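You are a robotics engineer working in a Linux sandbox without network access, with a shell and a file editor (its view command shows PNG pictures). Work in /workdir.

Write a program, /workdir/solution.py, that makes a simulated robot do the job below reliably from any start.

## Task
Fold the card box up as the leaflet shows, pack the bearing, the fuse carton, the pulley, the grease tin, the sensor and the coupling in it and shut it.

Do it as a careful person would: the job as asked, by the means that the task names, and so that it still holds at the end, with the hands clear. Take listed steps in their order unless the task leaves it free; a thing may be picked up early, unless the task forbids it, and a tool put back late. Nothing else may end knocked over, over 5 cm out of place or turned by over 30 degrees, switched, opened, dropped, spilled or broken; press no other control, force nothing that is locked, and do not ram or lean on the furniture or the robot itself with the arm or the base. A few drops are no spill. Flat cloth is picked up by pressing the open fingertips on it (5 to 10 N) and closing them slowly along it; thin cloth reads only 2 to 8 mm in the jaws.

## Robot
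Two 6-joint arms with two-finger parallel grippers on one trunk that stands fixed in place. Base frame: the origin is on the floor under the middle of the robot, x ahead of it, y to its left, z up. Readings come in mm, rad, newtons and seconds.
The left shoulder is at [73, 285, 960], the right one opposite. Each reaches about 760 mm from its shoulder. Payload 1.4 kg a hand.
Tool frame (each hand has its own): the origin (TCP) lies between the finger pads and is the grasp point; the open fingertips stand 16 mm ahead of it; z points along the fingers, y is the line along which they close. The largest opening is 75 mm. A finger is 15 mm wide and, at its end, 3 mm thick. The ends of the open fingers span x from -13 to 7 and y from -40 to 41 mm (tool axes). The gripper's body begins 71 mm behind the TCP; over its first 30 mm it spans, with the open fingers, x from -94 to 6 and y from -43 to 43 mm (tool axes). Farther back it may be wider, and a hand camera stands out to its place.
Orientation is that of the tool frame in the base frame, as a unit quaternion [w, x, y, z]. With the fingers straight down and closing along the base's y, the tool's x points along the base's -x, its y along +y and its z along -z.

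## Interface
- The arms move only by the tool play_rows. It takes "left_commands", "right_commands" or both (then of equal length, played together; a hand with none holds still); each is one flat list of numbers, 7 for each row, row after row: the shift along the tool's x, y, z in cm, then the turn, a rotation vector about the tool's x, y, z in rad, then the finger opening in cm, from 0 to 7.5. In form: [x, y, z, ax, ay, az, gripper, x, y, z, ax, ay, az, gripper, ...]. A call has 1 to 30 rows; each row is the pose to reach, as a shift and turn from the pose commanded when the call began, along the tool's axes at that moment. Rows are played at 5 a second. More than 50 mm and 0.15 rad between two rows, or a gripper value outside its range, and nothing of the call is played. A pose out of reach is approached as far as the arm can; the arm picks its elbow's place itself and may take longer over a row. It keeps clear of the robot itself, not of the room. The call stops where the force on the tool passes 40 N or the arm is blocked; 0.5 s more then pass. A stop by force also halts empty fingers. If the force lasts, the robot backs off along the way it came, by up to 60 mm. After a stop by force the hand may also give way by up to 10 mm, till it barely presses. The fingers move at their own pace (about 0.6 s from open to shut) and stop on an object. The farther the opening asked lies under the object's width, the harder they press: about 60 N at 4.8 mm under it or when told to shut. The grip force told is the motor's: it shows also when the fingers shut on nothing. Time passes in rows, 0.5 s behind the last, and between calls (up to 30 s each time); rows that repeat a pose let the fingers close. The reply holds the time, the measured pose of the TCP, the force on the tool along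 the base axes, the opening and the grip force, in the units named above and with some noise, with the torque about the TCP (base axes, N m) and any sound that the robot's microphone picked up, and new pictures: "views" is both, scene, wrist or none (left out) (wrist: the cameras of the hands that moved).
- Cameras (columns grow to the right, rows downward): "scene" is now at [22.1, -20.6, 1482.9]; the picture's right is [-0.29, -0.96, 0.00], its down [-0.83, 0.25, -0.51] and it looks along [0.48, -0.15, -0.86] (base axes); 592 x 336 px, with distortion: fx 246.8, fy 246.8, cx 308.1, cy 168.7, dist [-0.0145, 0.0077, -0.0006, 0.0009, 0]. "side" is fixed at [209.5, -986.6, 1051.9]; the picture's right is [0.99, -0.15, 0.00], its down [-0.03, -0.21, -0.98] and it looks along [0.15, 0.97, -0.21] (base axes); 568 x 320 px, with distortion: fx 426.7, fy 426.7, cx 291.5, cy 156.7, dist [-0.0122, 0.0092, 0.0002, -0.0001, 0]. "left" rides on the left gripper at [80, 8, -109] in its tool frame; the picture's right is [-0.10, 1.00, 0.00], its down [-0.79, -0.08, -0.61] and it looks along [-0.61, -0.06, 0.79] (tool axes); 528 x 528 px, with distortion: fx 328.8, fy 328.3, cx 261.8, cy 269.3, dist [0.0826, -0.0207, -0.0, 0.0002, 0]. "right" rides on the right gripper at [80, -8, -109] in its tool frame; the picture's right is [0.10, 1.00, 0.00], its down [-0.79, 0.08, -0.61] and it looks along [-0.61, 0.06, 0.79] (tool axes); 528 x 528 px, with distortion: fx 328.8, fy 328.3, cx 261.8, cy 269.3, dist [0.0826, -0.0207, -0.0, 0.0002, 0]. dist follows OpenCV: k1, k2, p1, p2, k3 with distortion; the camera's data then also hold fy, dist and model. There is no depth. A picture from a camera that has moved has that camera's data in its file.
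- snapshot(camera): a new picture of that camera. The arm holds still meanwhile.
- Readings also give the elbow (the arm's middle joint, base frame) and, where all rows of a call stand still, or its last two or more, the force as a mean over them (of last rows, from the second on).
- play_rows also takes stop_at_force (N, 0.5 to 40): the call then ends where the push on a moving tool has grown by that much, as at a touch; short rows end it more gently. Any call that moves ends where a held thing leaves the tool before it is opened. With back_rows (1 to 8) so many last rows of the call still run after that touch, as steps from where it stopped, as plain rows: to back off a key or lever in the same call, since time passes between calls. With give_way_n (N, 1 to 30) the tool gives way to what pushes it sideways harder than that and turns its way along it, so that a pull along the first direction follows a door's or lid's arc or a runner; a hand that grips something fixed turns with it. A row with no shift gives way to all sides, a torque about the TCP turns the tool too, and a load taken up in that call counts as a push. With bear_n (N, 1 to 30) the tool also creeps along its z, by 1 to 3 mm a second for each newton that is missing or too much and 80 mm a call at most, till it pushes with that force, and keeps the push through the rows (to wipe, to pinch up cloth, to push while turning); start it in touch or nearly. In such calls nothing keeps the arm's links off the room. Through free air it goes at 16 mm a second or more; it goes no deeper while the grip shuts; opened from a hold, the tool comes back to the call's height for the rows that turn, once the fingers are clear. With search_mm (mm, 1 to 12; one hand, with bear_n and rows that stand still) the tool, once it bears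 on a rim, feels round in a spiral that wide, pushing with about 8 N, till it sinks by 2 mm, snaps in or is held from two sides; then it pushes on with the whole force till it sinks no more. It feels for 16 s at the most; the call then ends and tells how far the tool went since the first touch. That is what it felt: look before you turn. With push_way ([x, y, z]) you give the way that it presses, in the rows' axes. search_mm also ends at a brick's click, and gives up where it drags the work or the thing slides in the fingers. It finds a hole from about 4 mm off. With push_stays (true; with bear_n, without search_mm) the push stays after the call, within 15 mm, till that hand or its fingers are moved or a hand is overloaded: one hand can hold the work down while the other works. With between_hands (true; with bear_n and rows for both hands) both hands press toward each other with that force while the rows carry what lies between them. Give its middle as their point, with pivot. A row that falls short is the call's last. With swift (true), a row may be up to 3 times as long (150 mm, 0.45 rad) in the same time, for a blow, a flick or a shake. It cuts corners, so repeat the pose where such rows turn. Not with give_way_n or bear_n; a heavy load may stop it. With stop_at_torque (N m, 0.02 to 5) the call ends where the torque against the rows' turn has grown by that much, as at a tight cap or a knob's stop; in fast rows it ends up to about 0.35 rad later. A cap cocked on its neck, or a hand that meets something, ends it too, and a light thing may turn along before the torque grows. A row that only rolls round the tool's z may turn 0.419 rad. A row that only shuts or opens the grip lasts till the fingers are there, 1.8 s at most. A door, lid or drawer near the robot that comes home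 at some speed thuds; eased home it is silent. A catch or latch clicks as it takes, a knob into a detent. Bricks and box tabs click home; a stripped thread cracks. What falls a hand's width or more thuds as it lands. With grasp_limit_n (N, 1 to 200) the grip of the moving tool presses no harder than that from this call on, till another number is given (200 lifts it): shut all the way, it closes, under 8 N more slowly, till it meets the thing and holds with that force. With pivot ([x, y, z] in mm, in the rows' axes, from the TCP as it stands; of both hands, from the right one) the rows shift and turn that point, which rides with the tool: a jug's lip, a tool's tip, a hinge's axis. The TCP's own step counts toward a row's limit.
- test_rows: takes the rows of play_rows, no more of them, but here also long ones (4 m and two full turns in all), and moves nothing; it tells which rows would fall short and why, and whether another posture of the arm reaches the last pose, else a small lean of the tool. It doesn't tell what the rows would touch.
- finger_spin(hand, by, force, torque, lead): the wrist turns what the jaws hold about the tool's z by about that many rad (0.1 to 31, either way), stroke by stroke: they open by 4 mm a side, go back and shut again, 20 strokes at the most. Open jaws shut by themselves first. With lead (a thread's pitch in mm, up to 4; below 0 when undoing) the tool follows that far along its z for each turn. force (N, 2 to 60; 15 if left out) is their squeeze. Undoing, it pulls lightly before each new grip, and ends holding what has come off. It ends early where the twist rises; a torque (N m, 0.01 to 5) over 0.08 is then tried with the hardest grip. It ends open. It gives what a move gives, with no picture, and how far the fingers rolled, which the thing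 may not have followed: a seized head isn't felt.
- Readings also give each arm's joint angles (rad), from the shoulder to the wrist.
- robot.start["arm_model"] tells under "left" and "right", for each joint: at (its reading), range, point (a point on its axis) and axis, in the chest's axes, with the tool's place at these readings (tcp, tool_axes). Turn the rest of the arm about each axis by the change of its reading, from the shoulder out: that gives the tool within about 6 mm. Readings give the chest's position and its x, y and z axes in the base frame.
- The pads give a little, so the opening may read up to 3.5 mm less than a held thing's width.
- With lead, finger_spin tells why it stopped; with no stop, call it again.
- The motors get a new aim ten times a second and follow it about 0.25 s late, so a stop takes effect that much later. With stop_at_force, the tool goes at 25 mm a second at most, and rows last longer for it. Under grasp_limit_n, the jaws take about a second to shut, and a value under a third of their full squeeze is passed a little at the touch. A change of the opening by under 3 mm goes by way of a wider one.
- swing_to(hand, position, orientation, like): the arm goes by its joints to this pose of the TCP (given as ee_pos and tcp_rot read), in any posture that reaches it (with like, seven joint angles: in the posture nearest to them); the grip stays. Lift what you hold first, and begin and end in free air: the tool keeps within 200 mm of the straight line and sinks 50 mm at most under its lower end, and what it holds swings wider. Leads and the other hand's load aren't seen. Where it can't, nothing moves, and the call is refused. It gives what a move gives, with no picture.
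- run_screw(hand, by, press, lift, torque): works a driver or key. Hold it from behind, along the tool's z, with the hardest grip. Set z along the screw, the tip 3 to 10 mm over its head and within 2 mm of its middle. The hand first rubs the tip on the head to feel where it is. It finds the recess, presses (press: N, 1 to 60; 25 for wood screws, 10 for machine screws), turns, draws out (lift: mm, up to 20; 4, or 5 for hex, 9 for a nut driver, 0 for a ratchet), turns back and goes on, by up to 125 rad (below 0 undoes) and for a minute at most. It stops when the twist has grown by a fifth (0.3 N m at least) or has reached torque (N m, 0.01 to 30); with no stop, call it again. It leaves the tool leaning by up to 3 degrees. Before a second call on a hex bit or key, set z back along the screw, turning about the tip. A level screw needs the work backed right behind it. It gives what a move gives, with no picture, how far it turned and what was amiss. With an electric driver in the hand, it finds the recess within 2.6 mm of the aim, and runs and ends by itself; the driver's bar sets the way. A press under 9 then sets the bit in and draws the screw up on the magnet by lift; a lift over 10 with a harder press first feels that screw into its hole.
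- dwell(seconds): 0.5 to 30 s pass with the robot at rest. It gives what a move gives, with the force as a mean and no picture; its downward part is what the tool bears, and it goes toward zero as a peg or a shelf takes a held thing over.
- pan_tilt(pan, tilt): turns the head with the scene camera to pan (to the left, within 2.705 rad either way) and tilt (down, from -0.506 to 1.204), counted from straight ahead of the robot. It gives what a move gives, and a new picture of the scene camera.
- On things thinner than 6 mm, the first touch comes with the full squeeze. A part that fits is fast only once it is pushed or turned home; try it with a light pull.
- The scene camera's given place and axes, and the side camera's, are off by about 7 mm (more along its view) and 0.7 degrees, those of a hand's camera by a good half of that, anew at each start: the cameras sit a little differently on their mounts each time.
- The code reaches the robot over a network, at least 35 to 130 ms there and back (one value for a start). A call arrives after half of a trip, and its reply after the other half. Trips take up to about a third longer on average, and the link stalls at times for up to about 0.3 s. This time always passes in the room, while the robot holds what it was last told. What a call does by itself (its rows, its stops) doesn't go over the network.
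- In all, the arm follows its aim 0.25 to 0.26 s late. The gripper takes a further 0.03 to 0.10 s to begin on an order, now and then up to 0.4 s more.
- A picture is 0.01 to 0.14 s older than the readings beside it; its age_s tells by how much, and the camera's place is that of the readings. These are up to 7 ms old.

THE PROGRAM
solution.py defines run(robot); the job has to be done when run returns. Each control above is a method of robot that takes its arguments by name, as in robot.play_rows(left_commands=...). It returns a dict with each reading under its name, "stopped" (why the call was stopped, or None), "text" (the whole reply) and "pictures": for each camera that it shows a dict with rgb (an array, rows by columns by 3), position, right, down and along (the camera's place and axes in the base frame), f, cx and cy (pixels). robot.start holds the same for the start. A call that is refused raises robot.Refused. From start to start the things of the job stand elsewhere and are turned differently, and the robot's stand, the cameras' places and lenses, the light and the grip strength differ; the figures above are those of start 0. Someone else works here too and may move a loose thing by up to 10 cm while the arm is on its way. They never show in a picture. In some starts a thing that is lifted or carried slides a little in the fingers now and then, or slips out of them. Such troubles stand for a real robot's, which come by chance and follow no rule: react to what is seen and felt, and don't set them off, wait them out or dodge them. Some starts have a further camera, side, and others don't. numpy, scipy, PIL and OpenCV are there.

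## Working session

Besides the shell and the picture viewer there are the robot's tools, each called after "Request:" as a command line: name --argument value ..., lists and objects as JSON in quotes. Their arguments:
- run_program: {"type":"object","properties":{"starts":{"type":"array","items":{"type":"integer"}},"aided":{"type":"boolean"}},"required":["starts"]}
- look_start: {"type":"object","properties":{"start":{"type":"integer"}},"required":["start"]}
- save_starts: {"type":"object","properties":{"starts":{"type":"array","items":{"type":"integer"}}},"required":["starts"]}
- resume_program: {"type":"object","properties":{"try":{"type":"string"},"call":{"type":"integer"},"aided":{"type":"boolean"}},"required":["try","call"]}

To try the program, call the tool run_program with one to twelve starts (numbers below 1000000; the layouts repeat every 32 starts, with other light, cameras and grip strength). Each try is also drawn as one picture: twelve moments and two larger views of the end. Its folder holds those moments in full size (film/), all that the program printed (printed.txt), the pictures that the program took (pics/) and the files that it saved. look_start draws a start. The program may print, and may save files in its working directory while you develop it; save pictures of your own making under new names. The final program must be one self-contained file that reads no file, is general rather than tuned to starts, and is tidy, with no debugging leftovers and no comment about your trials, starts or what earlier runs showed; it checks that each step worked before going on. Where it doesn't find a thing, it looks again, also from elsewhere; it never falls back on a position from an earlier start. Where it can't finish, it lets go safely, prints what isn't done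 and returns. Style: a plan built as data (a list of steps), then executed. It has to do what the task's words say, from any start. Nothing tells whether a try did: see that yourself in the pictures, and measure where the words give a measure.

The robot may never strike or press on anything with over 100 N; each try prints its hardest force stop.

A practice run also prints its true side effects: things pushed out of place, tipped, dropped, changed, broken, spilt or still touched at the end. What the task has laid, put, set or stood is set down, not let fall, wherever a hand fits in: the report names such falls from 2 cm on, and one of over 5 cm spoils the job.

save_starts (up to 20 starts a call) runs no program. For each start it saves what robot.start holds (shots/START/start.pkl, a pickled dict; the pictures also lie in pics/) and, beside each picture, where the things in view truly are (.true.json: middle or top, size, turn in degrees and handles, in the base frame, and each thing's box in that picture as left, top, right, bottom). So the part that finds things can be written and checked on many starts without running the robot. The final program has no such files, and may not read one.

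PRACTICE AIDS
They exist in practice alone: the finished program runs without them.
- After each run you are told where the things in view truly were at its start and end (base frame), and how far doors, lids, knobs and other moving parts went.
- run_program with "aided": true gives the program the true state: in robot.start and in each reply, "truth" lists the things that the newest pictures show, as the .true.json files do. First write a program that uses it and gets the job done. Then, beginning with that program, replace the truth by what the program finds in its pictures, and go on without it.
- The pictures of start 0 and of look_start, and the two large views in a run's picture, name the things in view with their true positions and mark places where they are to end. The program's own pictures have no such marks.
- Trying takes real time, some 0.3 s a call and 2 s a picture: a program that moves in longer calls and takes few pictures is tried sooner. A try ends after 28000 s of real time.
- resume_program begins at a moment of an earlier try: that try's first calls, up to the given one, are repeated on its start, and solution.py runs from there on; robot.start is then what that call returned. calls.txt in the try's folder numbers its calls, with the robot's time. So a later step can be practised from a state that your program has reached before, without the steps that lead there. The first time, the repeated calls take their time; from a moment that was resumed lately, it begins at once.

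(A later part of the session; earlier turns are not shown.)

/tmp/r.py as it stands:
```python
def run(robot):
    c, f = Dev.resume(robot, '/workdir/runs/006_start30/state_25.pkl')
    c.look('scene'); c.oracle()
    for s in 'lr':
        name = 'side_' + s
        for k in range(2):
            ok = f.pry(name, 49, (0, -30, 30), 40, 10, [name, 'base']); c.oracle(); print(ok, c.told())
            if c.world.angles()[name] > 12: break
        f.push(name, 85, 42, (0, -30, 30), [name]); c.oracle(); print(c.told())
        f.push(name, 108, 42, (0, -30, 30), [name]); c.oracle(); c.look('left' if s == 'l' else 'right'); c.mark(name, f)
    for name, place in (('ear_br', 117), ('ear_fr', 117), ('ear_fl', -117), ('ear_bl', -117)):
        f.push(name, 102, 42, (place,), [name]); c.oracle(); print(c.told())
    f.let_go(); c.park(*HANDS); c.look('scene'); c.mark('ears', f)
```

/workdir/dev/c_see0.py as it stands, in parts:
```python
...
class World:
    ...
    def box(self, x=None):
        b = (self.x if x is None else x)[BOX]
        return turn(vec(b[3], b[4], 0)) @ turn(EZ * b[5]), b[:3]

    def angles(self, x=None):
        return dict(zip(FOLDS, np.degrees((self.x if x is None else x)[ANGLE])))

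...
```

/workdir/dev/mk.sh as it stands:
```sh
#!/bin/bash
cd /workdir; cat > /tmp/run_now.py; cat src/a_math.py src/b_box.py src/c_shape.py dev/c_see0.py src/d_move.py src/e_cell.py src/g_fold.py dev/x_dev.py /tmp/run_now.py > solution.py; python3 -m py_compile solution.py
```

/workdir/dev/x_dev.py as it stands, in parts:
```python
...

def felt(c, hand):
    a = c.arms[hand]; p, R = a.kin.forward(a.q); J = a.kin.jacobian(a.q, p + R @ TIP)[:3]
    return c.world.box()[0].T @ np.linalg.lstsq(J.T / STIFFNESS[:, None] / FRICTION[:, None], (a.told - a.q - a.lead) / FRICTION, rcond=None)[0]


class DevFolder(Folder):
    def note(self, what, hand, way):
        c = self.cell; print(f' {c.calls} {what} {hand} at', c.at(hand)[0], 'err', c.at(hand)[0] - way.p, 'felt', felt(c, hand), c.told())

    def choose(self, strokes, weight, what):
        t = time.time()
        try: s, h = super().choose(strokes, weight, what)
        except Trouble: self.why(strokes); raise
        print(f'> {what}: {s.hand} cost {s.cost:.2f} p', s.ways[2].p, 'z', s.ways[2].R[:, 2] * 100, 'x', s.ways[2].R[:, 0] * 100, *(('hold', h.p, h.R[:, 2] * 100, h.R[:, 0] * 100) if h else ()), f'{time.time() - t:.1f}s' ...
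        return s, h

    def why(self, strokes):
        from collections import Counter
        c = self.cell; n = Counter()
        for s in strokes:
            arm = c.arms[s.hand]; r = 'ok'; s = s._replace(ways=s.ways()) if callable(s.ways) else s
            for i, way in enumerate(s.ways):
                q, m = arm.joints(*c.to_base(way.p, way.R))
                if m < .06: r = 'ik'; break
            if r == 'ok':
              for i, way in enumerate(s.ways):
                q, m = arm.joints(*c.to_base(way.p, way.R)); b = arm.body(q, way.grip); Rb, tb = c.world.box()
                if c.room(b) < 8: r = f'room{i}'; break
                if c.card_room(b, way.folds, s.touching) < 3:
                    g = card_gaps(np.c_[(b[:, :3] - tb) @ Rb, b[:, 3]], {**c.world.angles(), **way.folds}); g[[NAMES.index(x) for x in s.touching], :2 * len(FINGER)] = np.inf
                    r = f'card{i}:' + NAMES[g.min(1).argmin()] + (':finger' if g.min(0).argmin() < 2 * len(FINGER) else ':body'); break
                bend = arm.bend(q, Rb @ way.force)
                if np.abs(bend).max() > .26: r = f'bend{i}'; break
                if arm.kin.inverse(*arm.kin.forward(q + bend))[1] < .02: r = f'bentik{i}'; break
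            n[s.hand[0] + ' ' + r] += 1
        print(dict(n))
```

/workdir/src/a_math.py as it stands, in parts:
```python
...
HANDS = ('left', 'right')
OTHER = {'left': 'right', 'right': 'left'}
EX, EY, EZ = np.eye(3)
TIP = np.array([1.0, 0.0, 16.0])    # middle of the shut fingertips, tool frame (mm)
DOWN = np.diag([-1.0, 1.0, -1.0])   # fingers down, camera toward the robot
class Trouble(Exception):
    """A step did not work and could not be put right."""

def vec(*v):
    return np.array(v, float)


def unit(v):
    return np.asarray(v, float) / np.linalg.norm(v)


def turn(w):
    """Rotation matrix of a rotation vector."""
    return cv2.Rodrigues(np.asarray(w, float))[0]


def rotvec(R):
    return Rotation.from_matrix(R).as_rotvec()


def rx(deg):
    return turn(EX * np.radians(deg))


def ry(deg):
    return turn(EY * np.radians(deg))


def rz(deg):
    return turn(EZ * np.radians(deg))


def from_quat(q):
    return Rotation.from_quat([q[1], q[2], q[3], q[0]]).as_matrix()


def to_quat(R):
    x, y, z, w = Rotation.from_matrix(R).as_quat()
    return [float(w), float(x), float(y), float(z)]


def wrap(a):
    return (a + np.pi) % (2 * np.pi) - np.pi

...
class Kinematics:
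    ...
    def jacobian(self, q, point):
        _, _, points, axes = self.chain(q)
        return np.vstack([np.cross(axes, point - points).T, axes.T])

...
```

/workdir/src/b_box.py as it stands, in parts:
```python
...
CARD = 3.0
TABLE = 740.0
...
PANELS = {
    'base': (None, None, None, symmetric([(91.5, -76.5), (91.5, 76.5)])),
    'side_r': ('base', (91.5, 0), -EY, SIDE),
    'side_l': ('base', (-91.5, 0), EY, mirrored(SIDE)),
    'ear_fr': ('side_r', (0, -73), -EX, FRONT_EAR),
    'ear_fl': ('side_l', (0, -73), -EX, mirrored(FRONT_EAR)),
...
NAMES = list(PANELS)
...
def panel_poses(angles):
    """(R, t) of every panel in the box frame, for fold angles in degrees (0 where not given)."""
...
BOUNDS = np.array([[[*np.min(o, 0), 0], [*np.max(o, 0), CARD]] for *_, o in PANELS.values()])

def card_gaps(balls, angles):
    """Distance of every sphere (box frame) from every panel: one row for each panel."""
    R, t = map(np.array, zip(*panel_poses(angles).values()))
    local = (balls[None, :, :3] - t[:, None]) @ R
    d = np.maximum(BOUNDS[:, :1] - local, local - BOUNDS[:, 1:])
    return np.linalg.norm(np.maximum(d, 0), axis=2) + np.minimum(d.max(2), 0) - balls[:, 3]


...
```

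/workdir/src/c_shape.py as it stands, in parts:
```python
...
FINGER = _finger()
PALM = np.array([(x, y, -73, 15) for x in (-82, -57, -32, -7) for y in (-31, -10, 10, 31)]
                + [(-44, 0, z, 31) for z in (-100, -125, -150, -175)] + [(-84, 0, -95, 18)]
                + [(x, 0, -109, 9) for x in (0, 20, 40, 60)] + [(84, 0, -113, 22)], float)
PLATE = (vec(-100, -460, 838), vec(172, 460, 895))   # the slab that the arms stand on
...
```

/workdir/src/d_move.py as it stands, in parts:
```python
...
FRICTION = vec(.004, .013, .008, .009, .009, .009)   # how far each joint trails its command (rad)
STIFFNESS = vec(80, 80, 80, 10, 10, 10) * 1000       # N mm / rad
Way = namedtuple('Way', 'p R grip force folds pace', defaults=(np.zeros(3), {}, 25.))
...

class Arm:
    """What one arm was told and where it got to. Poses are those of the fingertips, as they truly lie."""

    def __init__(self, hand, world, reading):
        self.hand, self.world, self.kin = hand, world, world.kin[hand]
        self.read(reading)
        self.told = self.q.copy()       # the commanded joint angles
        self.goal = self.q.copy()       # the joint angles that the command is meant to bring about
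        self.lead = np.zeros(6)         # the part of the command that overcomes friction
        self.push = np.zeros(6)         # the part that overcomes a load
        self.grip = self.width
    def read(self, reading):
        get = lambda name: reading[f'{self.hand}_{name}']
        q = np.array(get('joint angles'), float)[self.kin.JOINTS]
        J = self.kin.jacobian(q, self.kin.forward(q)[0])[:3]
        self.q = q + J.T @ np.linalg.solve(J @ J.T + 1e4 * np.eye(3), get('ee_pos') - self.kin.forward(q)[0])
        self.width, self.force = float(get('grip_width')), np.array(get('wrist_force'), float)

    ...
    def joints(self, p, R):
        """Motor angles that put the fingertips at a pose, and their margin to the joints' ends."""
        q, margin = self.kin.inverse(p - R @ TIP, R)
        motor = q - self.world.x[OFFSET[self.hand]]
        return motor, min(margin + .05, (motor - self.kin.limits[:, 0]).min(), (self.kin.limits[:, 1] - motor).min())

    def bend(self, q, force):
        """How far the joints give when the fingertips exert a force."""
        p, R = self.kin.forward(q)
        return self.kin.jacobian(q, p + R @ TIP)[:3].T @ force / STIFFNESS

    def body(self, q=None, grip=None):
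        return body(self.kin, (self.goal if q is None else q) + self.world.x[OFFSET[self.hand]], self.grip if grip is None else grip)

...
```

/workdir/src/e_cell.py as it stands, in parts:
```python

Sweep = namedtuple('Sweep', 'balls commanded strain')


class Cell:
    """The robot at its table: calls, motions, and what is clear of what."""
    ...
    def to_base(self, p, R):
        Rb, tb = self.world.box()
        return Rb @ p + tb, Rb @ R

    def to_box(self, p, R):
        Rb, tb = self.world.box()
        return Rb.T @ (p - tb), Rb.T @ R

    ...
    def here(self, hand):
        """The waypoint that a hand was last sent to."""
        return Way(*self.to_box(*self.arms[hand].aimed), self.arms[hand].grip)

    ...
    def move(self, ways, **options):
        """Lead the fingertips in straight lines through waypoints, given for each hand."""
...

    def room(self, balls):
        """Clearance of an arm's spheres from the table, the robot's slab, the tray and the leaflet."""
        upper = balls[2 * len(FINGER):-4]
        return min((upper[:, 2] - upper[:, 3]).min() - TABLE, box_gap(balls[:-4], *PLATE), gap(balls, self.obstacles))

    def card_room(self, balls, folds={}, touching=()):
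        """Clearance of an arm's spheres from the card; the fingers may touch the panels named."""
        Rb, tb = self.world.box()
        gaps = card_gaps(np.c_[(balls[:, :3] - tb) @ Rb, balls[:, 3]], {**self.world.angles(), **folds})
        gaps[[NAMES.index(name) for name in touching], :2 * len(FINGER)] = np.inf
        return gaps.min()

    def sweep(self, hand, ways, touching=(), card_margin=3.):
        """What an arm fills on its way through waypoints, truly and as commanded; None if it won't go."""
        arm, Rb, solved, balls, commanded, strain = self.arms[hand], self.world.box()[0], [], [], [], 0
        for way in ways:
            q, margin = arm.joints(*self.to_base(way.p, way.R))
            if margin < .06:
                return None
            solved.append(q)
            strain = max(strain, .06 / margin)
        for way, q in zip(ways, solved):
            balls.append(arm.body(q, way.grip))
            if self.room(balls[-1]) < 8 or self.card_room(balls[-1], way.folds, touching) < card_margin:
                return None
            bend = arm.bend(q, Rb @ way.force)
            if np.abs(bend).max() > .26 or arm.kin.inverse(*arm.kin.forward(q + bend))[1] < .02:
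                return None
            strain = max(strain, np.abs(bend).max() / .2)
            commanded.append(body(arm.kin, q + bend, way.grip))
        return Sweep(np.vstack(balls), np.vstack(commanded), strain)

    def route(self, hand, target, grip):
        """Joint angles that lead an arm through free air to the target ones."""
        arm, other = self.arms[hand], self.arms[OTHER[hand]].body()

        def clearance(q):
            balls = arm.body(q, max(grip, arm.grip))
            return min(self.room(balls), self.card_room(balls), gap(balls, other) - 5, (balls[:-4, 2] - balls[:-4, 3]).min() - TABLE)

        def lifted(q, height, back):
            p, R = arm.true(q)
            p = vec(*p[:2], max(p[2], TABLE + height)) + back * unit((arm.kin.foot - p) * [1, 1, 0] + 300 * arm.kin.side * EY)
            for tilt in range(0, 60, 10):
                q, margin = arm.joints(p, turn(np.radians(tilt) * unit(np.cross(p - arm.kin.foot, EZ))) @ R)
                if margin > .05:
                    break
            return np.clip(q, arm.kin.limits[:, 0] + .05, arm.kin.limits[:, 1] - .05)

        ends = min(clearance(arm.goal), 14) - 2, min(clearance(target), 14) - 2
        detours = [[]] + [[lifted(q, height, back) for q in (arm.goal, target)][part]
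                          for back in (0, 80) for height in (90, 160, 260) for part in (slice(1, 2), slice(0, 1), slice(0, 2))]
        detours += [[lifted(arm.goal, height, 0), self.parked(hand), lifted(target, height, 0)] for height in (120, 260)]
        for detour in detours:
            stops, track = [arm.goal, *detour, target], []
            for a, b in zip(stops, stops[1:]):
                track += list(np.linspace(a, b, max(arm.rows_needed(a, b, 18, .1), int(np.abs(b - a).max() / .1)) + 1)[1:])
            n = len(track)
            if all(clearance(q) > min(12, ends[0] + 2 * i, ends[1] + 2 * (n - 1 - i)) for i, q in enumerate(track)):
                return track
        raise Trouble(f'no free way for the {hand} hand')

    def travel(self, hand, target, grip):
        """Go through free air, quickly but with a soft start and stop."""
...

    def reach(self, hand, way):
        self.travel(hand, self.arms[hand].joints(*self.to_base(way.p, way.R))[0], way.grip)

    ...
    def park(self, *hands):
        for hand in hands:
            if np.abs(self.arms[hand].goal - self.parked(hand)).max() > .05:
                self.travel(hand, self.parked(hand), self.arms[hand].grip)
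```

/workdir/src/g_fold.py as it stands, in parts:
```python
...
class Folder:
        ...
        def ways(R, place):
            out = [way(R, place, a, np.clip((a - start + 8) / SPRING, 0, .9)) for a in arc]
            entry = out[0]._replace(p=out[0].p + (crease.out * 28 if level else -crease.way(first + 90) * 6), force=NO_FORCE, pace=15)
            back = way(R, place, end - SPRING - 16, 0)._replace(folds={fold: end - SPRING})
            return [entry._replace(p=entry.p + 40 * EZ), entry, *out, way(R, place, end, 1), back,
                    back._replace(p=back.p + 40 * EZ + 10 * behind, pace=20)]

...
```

```bash
cd /workdir && cp -r src /tmp/src_v1 && python3 - <<'E'
s=open('src/a_math.py').read()
head=s[:s.index('def vec(')]
body='''def vec(*v):
    """A vector, or an array of vectors where the parts are arrays."""
    return np.stack(np.broadcast_arrays(*v), -1).astype(float)


def col(a):
    return np.asarray(a, float)[..., None]


def unit(v):
    return v / np.linalg.norm(v, axis=-1, keepdims=True)


def dot(a, b):
    return (a * b).sum(-1)


def apply(R, v):
    return (R @ col(v))[..., 0]


def inv(R):
    return np.swapaxes(R, -1, -2)


def turn(w):
    """Rotation matrix of a rotation vector."""
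    return cv2.Rodrigues(np.asarray(w, float))[0]


def rotvec(R):
    return Rotation.from_matrix(R).as_rotvec()


def about(axis, angle):
    """Rotation matrices about one axis (rad)."""
    x, y, z = axis
    K, a = np.array([[0, -z, y], [z, 0, -x], [-y, x, 0]]), col(col(angle))
    return np.eye(3) + np.sin(a) * K + (1 - np.cos(a)) * (K @ K)


def rx(deg):
    return about(EX, np.radians(deg))


def ry(deg):
    return about(EY, np.radians(deg))


def rz(deg):
    return about(EZ, np.radians(deg))


def sin(deg):
    return np.sin(np.radians(deg))


def cos(deg):
    return np.cos(np.radians(deg))


def wrap(a):
    return (a + np.pi) % (2 * np.pi) - np.pi


def grid(*choices):
    """Every combination of the choices, as one flat array for each."""
    return [a.ravel() for a in np.meshgrid(*[np.array(c, float) for c in choices], indexing='ij')]


def aim(z, x):
    """Tool axes with the fingers along z and the camera side toward x."""
    z, x = np.broadcast_arrays(unit(z), x)
    x = unit(x - z * col(dot(x, z)))
    return np.stack([x, np.cross(z, x), z], -1)


class Kinematics:
    """Closed-form kinematics of one arm, with the link lengths taken from its arm model."""
    JOINTS = [0, 1, 3, 4, 5, 6]

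    def __init__(self, start, hand):
        model = start['arm_model'][hand]
        self.side = 1.0 if hand == 'left' else -1.0
        self.limits = np.array(model['range'], float)[self.JOINTS]
        points = np.array(model['point'], float)[self.JOINTS] + start['chest position']
        axes = np.array(model['axis'], float)[self.JOINTS]
        tcp = np.array(model['tcp'], float) + start['chest position']
        R1, R2, R3, R4, _, R = self._frames(np.array(model['at'], float)[self.JOINTS])
        wrist = points[4] + axes[4] * dot(points[5] - points[4], axes[4])
        self.foot = vec(points[0, 0], points[0, 1], points[1, 2])
        self.links = [Q.T @ d * vec(1, 0, 1) for Q, d in (
            (R1, points[1] - self.foot), (R2, points[2] - points[1]), (R3, points[3] - points[2]),
            (R4, wrist - points[3]), (R, tcp - wrist))]

    def _frames(self, q):
        q1, q2, q3, q4, q5, q6 = np.moveaxis(q, -1, 0)
        R1 = about(EZ, -self.side * q1)
        R2, R3, R4 = R1 @ about(EY, [q2, q2 + q3 - np.pi / 2, q2 + q3 + q4 - np.pi])
        R5 = R4 @ about(EX, self.side * (q5 - np.pi / 2))
        return R1, R2, R3, R4, R5, R5 @ about(EZ, self.side * q6) @ DOWN

    def chain(self, q):
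        """TCP, tool axes, and a point and the direction of each joint axis."""
        R1, R2, R3, R4, R5, R = self._frames(q)
        steps = [Q @ link for Q, link in zip((R1, R2, R3, R4, R), self.links)]
        shoulder, elbow, knuckle, wrist, tcp = self.foot + np.cumsum(steps, 0)
        points = [self.foot + 0 * tcp, shoulder, elbow, knuckle, wrist, wrist]
        axes = [-self.side * R1[..., 2], R1[..., 1], R1[..., 1], R1[..., 1], self.side * R4[..., 0], self.side * R5[..., 2]]
        return tcp, R, np.stack(points, -2), np.stack(axes, -2)

    def forward(self, q):
        return self.chain(q)[:2]

    def levers(self, q, point=TIP):
        """How a point of the tool moves with each joint (one row for each)."""
        tcp, R, points, axes = self.chain(q)
        return np.cross(axes, (tcp + R @ point)[..., None, :] - points)

    def margin(self, q):
        return np.minimum(q - self.limits[:, 0], self.limits[:, 1] - q).min(-1)

    def inverse(self, p, R):
        """Joint angles for a TCP pose, and how far inside their ranges they are (below 0: out of reach)."""
        offset, upper, fore, neck, tool = self.links
        x, y, z = np.moveaxis(p - R @ tool - self.foot, -1, 0)
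        heading = np.arctan2(y, x)
        M = about(EZ, -heading) @ R @ DOWN
        pitch = np.arctan2(M[..., 0, 2], M[..., 2, 2])
        lean = -np.arcsin(np.clip(M[..., 1, 2], -1, 1))
        roll = np.arctan2(M[..., 1, 0], M[..., 1, 1])
        d = vec(np.hypot(x, y), 0, z) - offset - about(EY, pitch) @ neck
        a, b, c = np.linalg.norm(upper), np.linalg.norm(fore), np.linalg.norm(d, axis=-1)
        spare = (a + b - c - 4) / 100
        c = np.clip(c, abs(a - b) + 1, a + b - 1e-3)
        slope = lambda v: np.arctan2(v[..., 0], v[..., 2])
        q2 = slope(d) - np.arccos((a * a + c * c - b * b) / (2 * a * c)) - slope(upper)
        q3 = wrap(slope(unit(d) * col(c) - about(EY, q2) @ upper) - slope(fore) - q2) + np.pi / 2
        q = vec(-self.side * heading, q2, q3, wrap(pitch + np.pi - q2 - q3), self.side * lean + np.pi / 2, self.side * roll)
        return q, np.minimum(spare, self.margin(q))
'''
open('src/a_math.py','w').write(head+body)

s=open('src/b_box.py').read()
s=s[:s.index('def card_gaps')]+'''def block_gaps(centres, low, high):
    """Distance of points from a block; below 0 inside it."""
    d = np.maximum(low - centres, centres - high)
    return np.sqrt(np.square(np.maximum(d, 0)).sum(-1)) + np.minimum(d.max(-1), 0)


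def card_gap(balls, angles, touching=(), fingers=0):
    """Least distance of spheres (box frame) from the card; the first few may touch the panels named."""
    least = np.full(balls.shape[:-2], np.inf)
    for bounds, (name, (R, t)) in zip(BOUNDS, panel_poses(angles).items()):
        part = balls[..., fingers if name in touching else 0:, :]
        least = np.minimum(least, (block_gaps((part[..., :3] - t) @ R, *bounds) - part[..., 3]).min(-1))
    return least


class Crease:
    """One crease in the box frame, as the folds before it have placed it."""

    def __init__(self, fold, angles):
        parent, point, axis, outline = PANELS[fold]
        R, t = panel_poses(angles)[parent]
        self.origin, self.axis, self.up = R @ vec(*point, CARD / 2) + t, R @ axis, R[:, 2]
        self.out = np.cross(self.up, self.axis)
        self.along = R @ np.abs(axis)

    def way(self, angle):
        """The direction in which the panel stands from its crease at that angle."""
        return self.out * col(cos(angle)) + self.up * col(sin(angle))

    def at(self, angle, radius, place):
        return self.origin + col(radius) * self.way(angle) + col(place) * self.along

    def angle(self, p):
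        return np.degrees(np.arctan2((p - self.origin) @ self.up, (p - self.origin) @ self.out))
'''
open('src/b_box.py','w').write(s)

s=open('src/c_shape.py').read()
s=s[:s.index('def body(')]+'''def placed(balls, p, R):
    """Spheres moved by one pose, or by each of many."""
    centres = balls[..., :3] @ inv(R) + p[..., None, :]
    return np.concatenate([centres, np.broadcast_to(balls[..., 3:], (*centres.shape[:-1], 1))], -1)


def fingers(width):
    finger = FINGER + [0, width / 2, 0, 0]
    return np.vstack([finger, finger * [1, -1, 1, 1]])


def body(kin, q, width):
    """Spheres of a whole arm: the fingers first, then the rest of the hand, the wrist and the links."""
    p, R, points, axes = kin.chain(q)
    _, shoulder, elbow, knuckle, wrist, _ = np.moveaxis(points, -2, 0)
    out = kin.side * axes[..., 4, :]
    arm = [(wrist, 38), (wrist + 42 * out, 37), (wrist + 78 * out, 37), (knuckle, 46), (elbow, 62)]
    arm += [(knuckle + (elbow - knuckle) * t, 44) for t in (.15, .3, .45, .6, .8)]
    arm += [(elbow + (shoulder - elbow) * t, 46) for t in (.25, .5, .75, 1)]
    arm = np.stack([vec(*np.moveaxis(centre, -1, 0), radius) for centre, radius in arm], -2)
    return np.concatenate([placed(np.vstack([fingers(width), PALM]), p, R), arm], -2)


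def thinned(balls):
    """One flat list of spheres, without those that nearly repeat another."""
    balls = balls.reshape(-1, 4)
    cells = np.round(balls / vec(*[np.maximum(balls[:, 3] / 3, 6)] * 3, 3))
    return balls[np.unique(cells, axis=0, return_index=True)[1]]


def gap(balls, others):
    """Least distance of a set of spheres, or of each of many sets, from a list of others."""
    flat = balls.reshape(-1, 4)
    return ((cdist(flat[:, :3], others[:, :3]) - others[:, 3]).min(1) - flat[:, 3]).reshape(balls.shape[:-1]).min(-1)
'''
open('src/c_shape.py','w').write(s)

s=open('src/d_move.py').read()
s=s.replace('''        J = self.kin.jacobian(q, self.kin.forward(q)[0])[:3]
        self.q = q + J.T @ np.linalg.solve(J @ J.T + 1e4 * np.eye(3), get('ee_pos') - self.kin.forward(q)[0])''','''        J = self.kin.levers(q, np.zeros(3))
        self.q = q + J @ np.linalg.solve(J.T @ J + 1e4 * np.eye(3), get('ee_pos') - self.kin.forward(q)[0])''')
s=s.replace('''min(margin + .05, (motor - self.kin.limits[:, 0]).min(), (self.kin.limits[:, 1] - motor).min())''','np.minimum(margin + .05, self.kin.margin(motor))')
s=s.replace('''        p, R = self.kin.forward(q)
        return self.kin.jacobian(q, p + R @ TIP)[:3].T @ force / STIFFNESS''','''        return apply(self.kin.levers(q), force) / STIFFNESS''')
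s=s.replace('''

class Arm:''','''

def pick(way, i):
    """Some of the candidates that a waypoint holds side by side."""
    one = lambda a, rank: a[i] if a.ndim > rank else a
    return way._replace(p=one(way.p, 1), R=one(way.R, 2), force=one(way.force, 1))


class Arm:''')
open('src/d_move.py','w').write(s)

s=open('src/e_cell.py').read()
s=s.replace("Sweep = namedtuple('Sweep', 'balls commanded strain')\n\n\n","")
s=s.replace("return Rb @ p + tb, Rb @ R","return p @ Rb.T + tb, Rb @ R").replace("return Rb.T @ (p - tb), Rb.T @ R","return (p - tb) @ Rb, Rb.T @ R")
a=s.index('    def room(');b=s.index('        def lifted(')
s=s[:a]+'''    def room(self, balls):
        """Clearance of an arm's spheres from the table, the robot's slab, the tray and the leaflet."""
        upper, moving = balls[..., 2 * len(FINGER):-4, :], balls[..., :-4, :]
        return np.min([(upper[..., 2] - upper[..., 3]).min(-1) - TABLE, gap(balls, self.obstacles),
                       (block_gaps(moving[..., :3], *PLATE) - moving[..., 3]).min(-1)], 0)

    def card_room(self, balls, folds={}, touching=()):
        """Clearance of an arm's spheres from the card; the fingers may touch the panels named."""
        Rb, tb = self.world.box()
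        return card_gap(placed(balls[..., :-4, :], -tb @ Rb, Rb.T), {**self.world.angles(), **folds}, touching, 2 * len(FINGER))

    def solve(self, hand, ways):
        """Joint goals and pushes for each waypoint of many candidates, and the strain on the arm (inf: no go)."""
        arm, Rb = self.arms[hand], self.world.box()[0]
        p, R, force = (np.array(np.broadcast_arrays(*part)) for part in zip(*[
            (*self.to_base(way.p, way.R + 0 * col(way.p)), way.force @ Rb.T + 0 * way.p) for way in ways]))
        q, margin = arm.joints(p, R)
        push = arm.bend(q, force)
        margin = np.minimum(margin, arm.kin.inverse(*arm.kin.forward(q + push))[1] + .04).min(0)
        bent = np.abs(push).max((0, -1))
        return q, push, np.where((margin > .06) & (bent < .26), np.maximum(.06 / np.abs(margin), bent / .2), np.inf)

    def clear(self, hand, ways, q, touching, margin=3.):
        """Which of many candidates keep clear of the room and the card at every waypoint."""
        alive = np.arange(q.shape[1])
        for i in np.argsort(np.arange(len(ways)) % 4, kind='stable'):
            balls = self.arms[hand].body(q[i, alive], ways[i].grip)
            alive = alive[(self.room(balls) > 8) & (self.card_room(balls, ways[i].folds, touching) > margin)]
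            if not len(alive):
                break
        return np.isin(np.arange(q.shape[1]), alive)

    def route(self, hand, target, grip):
        """Joint angles that lead an arm through free air to the target ones."""
        arm, other = self.arms[hand], self.arms[OTHER[hand]].body()

        def clearance(q):
            balls = arm.body(q, max(grip, arm.grip))
            low = (balls[..., :-4, 2] - balls[..., :-4, 3]).min(-1) - TABLE
            return np.min([self.room(balls), self.card_room(balls), gap(balls, other) - 5, low], 0)

'''+s[b:]
s=s.replace('''            n = len(track)
            if all(clearance(q) > min(12, ends[0] + 2 * i, ends[1] + 2 * (n - 1 - i)) for i, q in enumerate(track)):''','''            ramp = 2 * np.arange(len(track))
            if (clearance(np.array(track)) > np.minimum(12, np.minimum(ends[0] + ramp, ends[1] + ramp[::-1]))).all():''')
open('src/e_cell.py','w').write(s)
E
grep -n "jacobian\|from_quat\|to_quat\|box_gap\|card_gaps" -r src dev/c_see0.py dev/x_dev.py
```

```text
dev/x_dev.py:68:    a = c.arms[hand]; p, R = a.kin.forward(a.q); J = a.kin.jacobian(a.q, p + R @ TIP)[:3]
dev/x_dev.py:96:                    g = card_gaps(np.c_[(b[:, :3] - tb) @ Rb, b[:, 3]], {**c.world.angles(), **way.folds}); g[[NAMES.index(x) for x in s.touching], :2 * len(FINGER)] = np.inf
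```

```bash
cd /workdir && cat > src/g_fold.py <<'E'


# ---------------------------------------------------------------------------------------------
# Folding. Every fold is one hand's stroke while the other hand holds the base down. A stroke is
# laid out for many tool orientations side by side, and the best one that the arms can make is taken.
# ---------------------------------------------------------------------------------------------
SPRING = 23.0       # degrees that a crease springs back
MOMENT = 1.5        # N mm that it takes to fold a crease, for each mm of its length
CREASE_LENGTH = {'side': 146, 'ear': 43, 'front': 186, 'top': 179, 'inner': 179, 'back': 184, 'lid': 176, 'wing': 132, 'tuck': 165}
NO_FORCE = np.zeros(3)
FINGER_ENDS = fingers(0)[fingers(0)[:, 2] > 12] - [*TIP, 0]


def moment(fold):
    return MOMENT * CREASE_LENGTH[fold.split('_')[0]]


def leaning(toward, lean, camera):
    """Tool axes with the wrist leaning that many degrees toward a level direction."""
    return aim(-(unit(toward) * col(sin(lean)) + EZ * col(cos(lean))), camera)


def finger_balls(p, R, grip):
    return placed(fingers(grip) - [*TIP, 0], p, R)


def extent(R, direction):
    """How far the shut fingertips reach from their middle in a direction."""
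    return (apply(inv(R), direction) @ FINGER_ENDS[:, :3].T + FINGER_ENDS[:, 3]).max(-1)


def overlap(balls, panel, angles):
    """How far spheres that lie over a panel reach past its outer face."""
    R, t = panel_poses(angles)[panel]
    local, radius, (low, high) = (balls[..., :3] - t) @ R, balls[..., 3:], BOUNDS[NAMES.index(panel)]
    over = ((local[..., :2] > low[:2] - radius / 2) & (local[..., :2] < high[:2] + radius / 2)).all(-1)
    return np.where(over, local[..., 2] + radius[..., 0], -50).max(-1)


class Folder:
    def __init__(self, cell):
        self.cell, self.world = cell, cell.world
        self.holder, self.holding = None, None      # the hand that holds the base, and its waypoint
        self.hand, self.choice = None, None         # the hand that works, and which candidate it follows

    def holds(self, hand, weight, ways):
        """The ways in which a hand can press the base down during a stroke, best first."""
        cell, arm = self.cell, self.cell.arms[hand]
        Rb, tb = self.world.box()
        outward = (tb - arm.kin.foot) @ Rb
        x, y, tilt, lean, roll = grid((-54, -36, -18, 0, 18, 36, 54), (-44, -22, 0, 22, 44), (-10, 0, 12, 24, 34),
                                      (-26, -14, 0, 14, 26), (-90, -45, 0, 45, 90))
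        R = about(EZ, np.arctan2(outward[1], outward[0])) @ ry(-tilt) @ rx(lean) @ rz(roll) @ DOWN
        p, cost = vec(x, y, CARD + extent(R, -EZ)), np.hypot(x, y) / 250 + abs(tilt - 6) / 50 + abs(lean) / 50 + abs(roll) / 400
        if hand == self.holder:
            p[0], R[0], cost[0] = self.holding.p, self.holding.R, -.3
        hold = Way(p, R, 0., -weight * EZ)
        q, push, strain = cell.solve(hand, [hold, self.braced(hold, max(ways, key=lambda way: np.hypot(*way.force[:2])))])
        good = np.flatnonzero(np.isfinite(strain) & self.steady(hold, ways))
        good = good[np.argsort(cost[good])]
        balls = arm.body(q[0, good], 0)
        keep = cell.room(balls) > 8
        for way in ways[::-4]:
            keep[keep] = cell.card_room(balls[keep], way.folds, ['base']) > 9
        good = good[keep]
        return cost[good], pick(hold, good), balls[keep], q[0, good] + push[1, good]

    @staticmethod
    def steady(hold, ways):
        """Whether the base stays flat on the table under the held and the working force."""
        centres = [(-hold.force[2] * hold.p[..., :2] - way.force[2] * way.p[:2] + way.force[:2] * way.p[2])
                   / (-hold.force[2] - way.force[2]) for way in ways]
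        return (np.abs(centres) < (82, 68)).all((0, -1))

    @staticmethod
    def braced(hold, way):
        """The hold, leaning against the working hand's push."""
        return hold._replace(force=hold.force - .4 * way.force * [1, 1, 0])

    def workable(self, hand, cost, ways, touching):
        """The best few candidates of a stroke that this hand can make."""
        q, push, strain = self.cell.solve(hand, ways)
        cost = cost + strain + .3 * (hand == self.holder)
        order, found = np.argsort(cost)[:np.isfinite(cost).sum()], []
        while len(order) and len(found) < 30:
            some, order = order[:60], order[60:]
            found += list(some[self.cell.clear(hand, ways, q[:, some], touching)])
        return [(cost[i], hand, i, q[:, i], push[:, i]) for i in found]

    def choose(self, cost, ways, touching, weight, what):
        """The best hand and candidate for a stroke, with a hold for the other hand (none for a weight of 0)."""
        arms, holds, best = self.cell.arms, {}, (np.inf,)
        options = sorted((option for hand in HANDS for option in self.workable(hand, cost, ways, touching)), key=lambda o: o[0])
        if options and not weight:
            return *options[0][1:3], None
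        for price, hand, i, q, push in options:
            other, these = OTHER[hand], [pick(way, i) for way in ways]
            if price - .3 > best[0]:
                break
            if other not in holds:
                holds[other] = self.holds(other, weight, these)
            prices, hold, balls, told = holds[other]
            swept = thinned(np.array([arms[hand].body(a, way.grip) for a, way in zip(q, these)]))
            commanded = thinned(np.array([body(arms[hand].kin, a, way.grip) for a, way in zip(q + push, these)]))
            left = np.flatnonzero(self.steady(hold, these))
            while len(left) and price + prices[left[0]] < best[0]:
                some, left = left[:50], left[50:]
                some = some[gap(balls[some, -40:], swept) > 12]
                room = gap(balls[some], swept)
                some, room = some[room > 12], room[room > 12]
                total = price + prices[some] + np.maximum(30 - room, 0) / 30
                total[gap(body(arms[other].kin, told[some], 0), commanded) < 9] = np.inf
                if len(some) and total.min() < best[0]:
                    best = total.min(), hand, i, pick(hold, some[total.argmin()])
        if best[0] == np.inf:
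            raise Trouble(f'no way to {what} from here')
        return best[1:]

    def hold(self, hand, way):
        """Press the base down with one hand's shut fingers."""
        cell = self.cell
        if hand == self.holder and np.allclose(way.p, self.holding.p) and np.allclose(way.R, self.holding.R):
            if way.force[2] != self.holding.force[2]:
                cell.move({hand: [way]})
        else:
            self.let_go()
            above = way._replace(p=way.p + 25 * EZ, force=NO_FORCE)
            if gap(cell.arms[OTHER[hand]].body(), cell.arms[hand].body(cell.joints(hand, way), 0)) < 50:
                cell.park(OTHER[hand])
            cell.reach(hand, above)
            cell.move({hand: [above._replace(p=way.p + 5 * EZ, pace=10), above._replace(p=way.p, pace=3), way._replace(force=-2 * EZ), way]})
        self.holder, self.holding = hand, way

    def let_go(self):
        if self.holder:
            hand, way, self.holder = self.holder, self.holding._replace(force=NO_FORCE), None
            self.cell.move({hand: [way, way._replace(p=way.p + 4 * EZ, force=EZ), way._replace(p=way.p + 30 * EZ, pace=13)]})

    def begin(self, cost, ways, touching, weight, what):
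        """Choose among the candidates, take the hold, and bring the working hand to the first waypoint."""
        self.hand, self.choice, hold = self.choose(cost, ways, touching, weight, what)
        if hold:
            self.hold(OTHER[self.hand], hold)
        else:
            self.let_go()
            self.cell.park(OTHER[self.hand])
        self.cell.reach(self.hand, pick(ways[0], self.choice))

    def work(self, *ways):
        plan = {self.hand: [pick(way, self.choice) for way in ways]}
        if self.holder:
            plan[self.holder] = [self.braced(self.holding, way) for way in plan[self.hand]]
        self.cell.move(plan)

    def error(self, way):
        """How far the working fingertips are from a waypoint."""
        return self.cell.at(self.hand)[0] - pick(way, self.choice).p

    def pry(self, fold, radius, places, end, squeeze, touching):
        """Lift a panel that lies flat: a finger's pad presses on its free edge and takes it up by friction."""
        crease, opening = Crease(fold, self.world.angles()), 42.
        place, flip, tilt = grid(places, (1, -1), (0, -10, 10, -20, 20, -30, 30))
        R = leaning(crease.out, 7, col(flip) * crease.along) @ ry(tilt)
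        shift = R[..., 1] * col(-np.sign(R[..., 1] @ crease.out) * opening / 2) + EZ * col(5 * abs(sin(tilt)) - CARD / 2)

        def way(angle, beyond, height, push, lift, pace=8.):
            return Way(crease.at(angle, radius + beyond, place) + shift + height * EZ, R, opening,
                       lift * EZ - push * crease.out, {fold: angle}, pace)

        engage = [way(0, 10, 6, 0, 0, 12), way(0, 8, 0, 0, -5), way(0, 0, 0, 2, -5), way(0, 0, 0, squeeze, -5)]
        lift = [way(0, 0, 0, squeeze, -2), way(0, 0, .5, squeeze, 0)] + [
            way(a * end, 0, 0, squeeze * min(1, 1.25 - .5 * a), min(.5 + 3 * a, 1.5), 5) for a in (.06, .12, .2, .3, .42, .55, .7, .85, 1)]
        leave = [way(end, 0, 0, 1, 0), way(end * .7, 22, 0, 0, 0, 12)._replace(folds={fold: end - SPRING})]
        self.begin(abs(tilt) / 30 + abs(place - places[0]) / 100, [way(0, 12, 30, 0, 0), *engage, *lift, *leave],
                   touching, 20, f'lift the {fold}')
        self.work(*engage)
        self.work(*lift)
        slipped = self.error(lift[-1]) @ crease.out < -18
        self.note('pried', lift[-1])
        if slipped:
            self.work(self.cell.here(self.hand)._replace(p=self.cell.at(self.hand)[0] + 25 * EZ))
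        else:
            self.work(*leave)
        return not slipped

    def reached(self, fold):
        """The angle to which the working fingers, as they stand, have pushed a panel."""
        (p, R), angles = self.cell.at(self.hand), self.world.angles()
        angle = (Crease(fold, angles).angle(p) + 90) % 360 - 90
        for _ in range(8):
            angle += overlap(finger_balls(p, R, self.cell.arms[self.hand].grip), fold, {**angles, fold: angle})
        return angle

    def push(self, fold, end, radius, places, touching, rounds=4):
        """Push a panel round its crease from behind with the shut fingertips."""
        angles = self.world.angles()
        crease, start = Crease(fold, angles), angles[fold]
        level = abs(crease.axis[2]) < .5
        behind = unit((crease.out if level else -crease.way(.5 * (start + end) + 90)) * [1, 1, 0])
        first = max(start - 14, 6) if level else start - 14
        leans, swings = ((25, 35, 45), (-55, -30, 0, 30, 55)) if level else ((4, 14, 28), range(-135, 181, 45))
        place, lean, swing, roll = grid(places, leans, swings, range(0, 360, 45))
        R = leaning(rz(swing) @ behind, lean, rz(roll) @ behind)

        def way(angle, share):
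            ahead = crease.way(angle + 90)
            p = crease.at(angle, radius, place) - ahead * col(CARD / 2 + extent(R, ahead))
            if not level or angle > 70:
                p -= ahead * col(np.maximum(0, overlap(finger_balls(p, R, 0), fold, {**angles, fold: angle})))
            p[:, 2] = np.maximum(p[:, 2], 4 + extent(R, -EZ))
            return Way(p, R, 0., ahead * share * moment(fold) / radius, {fold: max(angle, start)}, 9.)

        arc = [way(a, np.clip((a - start + 8) / SPRING, 0, .9)) for a in np.linspace(first, end - 7, 2 + int((end - first) / 14))]
        entry = arc[0]._replace(p=arc[0].p + (crease.out * 28 if level else -crease.way(first + 90) * 6), force=NO_FORCE, pace=15)
        back = way(end - SPRING - 16, 0)._replace(folds={fold: end - SPRING})
        leave = [back, back._replace(p=back.p + 40 * EZ + 10 * behind, pace=20)]
        shank = (crease.at(end, radius, place) - way(end, 1).p) @ crease.way(end + 90) - extent(R, crease.way(end + 90))
        cost = abs(place - places[0]) / 100 + .3 * (roll % 180 != 90) + shank / 8 \
            + (abs(lean - 35) / 40 + abs(swing) / 80 if level else np.linalg.norm(R[..., 2] - leaning(behind, 14, behind)[:, 2], axis=1))
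        self.begin(cost, [entry._replace(p=entry.p + 40 * EZ), entry, *arc, way(end, 1), *leave], touching,
                   20 if level else 12, f'fold the {fold}')
        self.work(entry, *arc)
        aimed = end - 7
        for _ in range(rounds):
            short = end - self.reached(fold)
            self.note(f'short {short:.1f}', way(aimed, .9))
            if short < 1.5:
                break
            aimed += min(short, 12)
            self.work(way(aimed, .9))
        self.note(f'reached {self.reached(fold):.1f}', way(aimed, .9))
        self.work(*leave)

    def note(self, *what):
        pass
E
python3 - <<'E'
s=open('/workdir/src/e_cell.py').read()
s=s.replace('''    def reach(self, hand, way):
        self.travel(hand, self.arms[hand].joints(*self.to_base(way.p, way.R))[0], way.grip)''','''    def joints(self, hand, way):
        return self.arms[hand].joints(*self.to_base(way.p, way.R))[0]

    def reach(self, hand, way):
        self.travel(hand, self.joints(hand, way), way.grip)''')
open('/workdir/src/e_cell.py','w').write(s)
s=open('/workdir/dev/x_dev.py').read()
s=s[:s.index('def felt(')]+'''def felt(c, hand):
    a = c.arms[hand]; J = a.kin.levers(a.q)
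    return c.world.box()[0].T @ np.linalg.lstsq(J / STIFFNESS[:, None] / FRICTION[:, None], (a.told - a.q - a.lead) / FRICTION, rcond=None)[0]


class DevFolder(Folder):
    def note(self, what, way):
        c = self.cell; print(f' {c.calls} {what} {self.hand} at', c.at(self.hand)[0], 'err', self.error(way), 'felt', felt(c, self.hand), f'w {c.arms[self.hand].width:.1f}', c.told())

    def choose(self, cost, ways, touching, weight, what):
        t = time.time()
        try: hand, i, h = super().choose(cost, ways, touching, weight, what)
        except Trouble: self.why(ways, touching, weight); raise
        w = pick(ways[2], i); n = lambda v: np.round(v).astype(int)
        print(f'> {what}: {hand} cost {cost[i]:.2f} p', n(w.p), 'z', n(w.R[:, 2] * 100), 'x', n(w.R[:, 0] * 100), *(('hold', n(h.p), n(h.R[:, 2] * 100), n(h.R[:, 0] * 100)) if h else ()), f'{time.time() - t:.1f}s')
        return hand, i, h

    def why(self, ways, touching, weight):
        from collections import Counter
        c = self.cell; Rb, tb = c.world.box()
        for hand in HANDS:
            n = Counter(); arm = c.arms[hand]; q, push, strain = c.solve(hand, ways); alive = np.ones(len(strain), bool)
            def kill(mask, name):
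                k = int((alive & mask).sum()); alive[mask] = False
                if k: n[name] += k
            for i, way in enumerate(ways): kill(arm.joints(*c.to_base(way.p + 0 * q[i, :, :3], way.R))[1] < .06, f'ik{i}')
            kill(np.abs(push).max((0, 2)) > .26, 'bend'); kill(~np.isfinite(strain), 'bentik')
            for i, way in enumerate(ways):
                b = arm.body(q[i], way.grip); kill(c.room(b) < 8, f'room{i}'); b = placed(b[:, :-4], -tb @ Rb, Rb.T)
                for bounds, (name, (R, t)) in zip(BOUNDS, panel_poses({**c.world.angles(), **way.folds}).items()):
                    g = block_gaps((b[..., :3] - t) @ R, *bounds) - b[..., 3]
                    if name not in touching: kill(g[:, :2 * len(FINGER)].min(1) < 3, f'{i}:{name}:finger')
                    kill(g[:, 2 * len(FINGER):].min(1) < 3, f'{i}:{name}:body')
            print(hand, dict(n), 'ok', alive.sum(), 'holds', alive.any() and weight and len(self.holds(OTHER[hand], weight, [pick(w, alive.argmax()) for w in ways])[0]))
'''
open('/workdir/dev/x_dev.py','w').write(s)
E
dev/mk.sh < /tmp/r.py && timeout 250 python3 -u dev/fake.py 30
```

```text
> lift the side_l: left cost 0.00 p [-128    0    3] z [ 12   0 -99] x [   0 -100    0] hold [0 0 3] [-16  14 -98] [-66 -75   0] 4.6s
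 31 pried left at [-109.    -0.9   34.1] err [-0.8 -0.9  0. ] felt [ 7.5 -0.   1.5] w 42.0 {}
True {}
> fold the side_l: left cost 0.19 p [-134    0    5] z [ 57   0 -82] x [   0 -100    0] hold [0 0 3] [-16  14 -98] [-66 -75   0] 2.4s
 34 short 7.4 left at [-104.2    0.    41.6] err [-0.2  0.  -0.2] felt [ 4.6 -0.   1. ] w 0.0 {}
 35 short 0.2 left at [-98.8   0.   42.8] err [-0.4  0.  -0.3] felt [ 4.7 -0.   0.4] w 0.0 {}
 35 reached 84.8 left at [-98.8   0.   42.8] err [-0.4  0.  -0.3] felt [ 4.7 -0.   0.4] w 0.0 {}
{}
> fold the side_l: left cost 0.19 p [-123    0   30] z [ 57   0 -82] x [   0 -100    0] hold [0 0 3] [-16  14 -98] [-66 -75   0] 3.0s
 38 short 7.6 left at [-87.    0.1  42.9] err [-0.6  0.1 -0.4] felt [ 4.6 -0.  -0.9] w 0.0 {}
 39 short -0.1 left at [-81.2   0.1  41.8] err [-0.6  0.1 -0.4] felt [ 4.4 -0.  -1.5] w 0.0 {}
 39 reached 108.1 left at [-81.2   0.1  41.8] err [-0.6  0.1 -0.4] felt [ 4.4 -0.  -1.5] w 0.0 {}
MARK 41 side_l t 32.1 {}
> lift the side_r: right cost 0.00 p [128   0   3] z [-12   0 -99] x [   0 -100    0] hold [-36   0   4] [ 11  18 -98] [ 24 -96 -15] 8.9s
 48 pried right at [109.3  -0.5  34. ] err [ 1.1 -0.5 -0.1] felt [-7.5 -0.   1.5] w 42.0 {}
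True {}
> fold the side_r: right cost 0.19 p [134   0   5] z [-57   0 -82] x [   0 -100    0] hold [-36   0   4] [ 11  18 -98] [ 24 -96 -15] 3.1s
 51 short 8.2 right at [104.8  -0.5  41.3] err [ 0.8 -0.5 -0.5] felt [-4.6 -0.   1. ] w 0.0 {}
 52 short -0.1 right at [98.6 -0.5 42.6] err [ 0.8 -0.5 -0.5] felt [-4.7 -0.   0.3] w 0.0 {}
 52 reached 85.1 right at [98.6 -0.5 42.6] err [ 0.8 -0.5 -0.5] felt [-4.7 -0.   0.3] w 0.0 {}
{}
> fold the side_r: right cost 0.19 p [123   0  30] z [-57   0 -82] x [   0 -100    0] hold [-36   0   4] [ 11  18 -98] [ 24 -96 -15] 3.1s
 55 short 7.5 right at [86.9  0.4 42.9] err [ 0.5  0.4 -0.4] felt [-4.6 -0.  -0.9] w 0.0 {}
 56 short -0.1 right at [81.2  0.4 41.8] err [ 0.5  0.4 -0.4] felt [-4.4 -0.  -1.5] w 0.0 {}
 56 reached 108.1 right at [81.2  0.4 41.8] err [ 0.5  0.4 -0.4] felt [-4.4 -0.  -1.5] w 0.0 {}
MARK 58 side_r t 67.9 {}
> fold the ear_br: right cost 1.15 p [109 113  26] z [-47  -5 -88] x [-50 -81  31] hold [-36   0   4] [ 11  18 -98] [ 24 -96 -15] 4.5s
 61 short 8.6 right at [51.3 78.5 30.3] err [-0.   1.  -0.3] felt [ 0.1 -1.4 -0. ] w 0.0 {}
 62 short -0.2 right at [50.6 73.3 30.5] err [-0.2  0.9 -0.1] felt [ 0.3 -1.3 -0. ] w 0.0 {}
 62 reached 102.2 right at [50.6 73.3 30.5] err [-0.2  0.9 -0.1] felt [ 0.3 -1.3 -0. ] w 0.0 {}
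{}
> fold the ear_fr: right cost 0.19 p [ 133 -106   23] z [-15  19 -97] x [78 63  0] hold [-36  44   4] [ 11  18 -98] [-51 -83 -21] 4.7s
 69 short 8.4 right at [ 51.9 -76.9  30.2] err [ 0.4 -1.  -0.4] felt [ 0.1  1.4 -0. ] w 0.0 {}
 70 short -0.3 right at [ 51.5 -70.7  30.3] err [ 0.  -0.8 -0.3] felt [ 0.3  1.3 -0. ] w 0.0 {}
 70 reached 102.3 right at [ 51.5 -70.7  30.3] err [ 0.  -0.8 -0.3] felt [ 0.3  1.3 -0. ] w 0.0 {}
{}
> fold the ear_fl: left cost 0.19 p [-133 -106   23] z [ 15  19 -97] x [-78  63   0] hold [18 22  4] [-31  -5 -95] [ 73 -65 -21] 6.7s
 77 short 8.6 left at [-51.6 -77.   30.2] err [-0.1 -1.1 -0.4] felt [-0.1  1.4 -0. ] w 0.0 {}
 78 short -0.0 left at [-51.5 -70.9  30.2] err [-0.1 -1.2 -0.4] felt [-0.3  1.3 -0. ] w 0.0 {}
 78 reached 102.0 left at [-51.5 -70.9  30.2] err [-0.1 -1.2 -0.4] felt [-0.3  1.3 -0. ] w 0.0 {}
{}
> fold the ear_bl: left cost 1.16 p [-122  109   24] z [ 19  15 -97] x [-76 -61 -24] hold [  0 -44   4] [-16  14 -98] [ 99   7 -15] 3.9s
 85 short 8.3 left at [-50.6  82.4  30.7] err [0.4 0.9 0.1] felt [-0.1 -1.4 -0. ] w 0.0 {}
 86 short -0.0 left at [-49.5  76.1  30.8] err [0.7 0.8 0.1] felt [-0.3 -1.3 -0. ] w 0.0 {}
 86 reached 102.0 left at [-49.5  76.1  30.8] err [0.7 0.8 0.1] felt [-0.3 -1.3 -0. ] w 0.0 {}
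{}
MARK 91 ears t 144.9 {}
cpu 48.644840240478516
```

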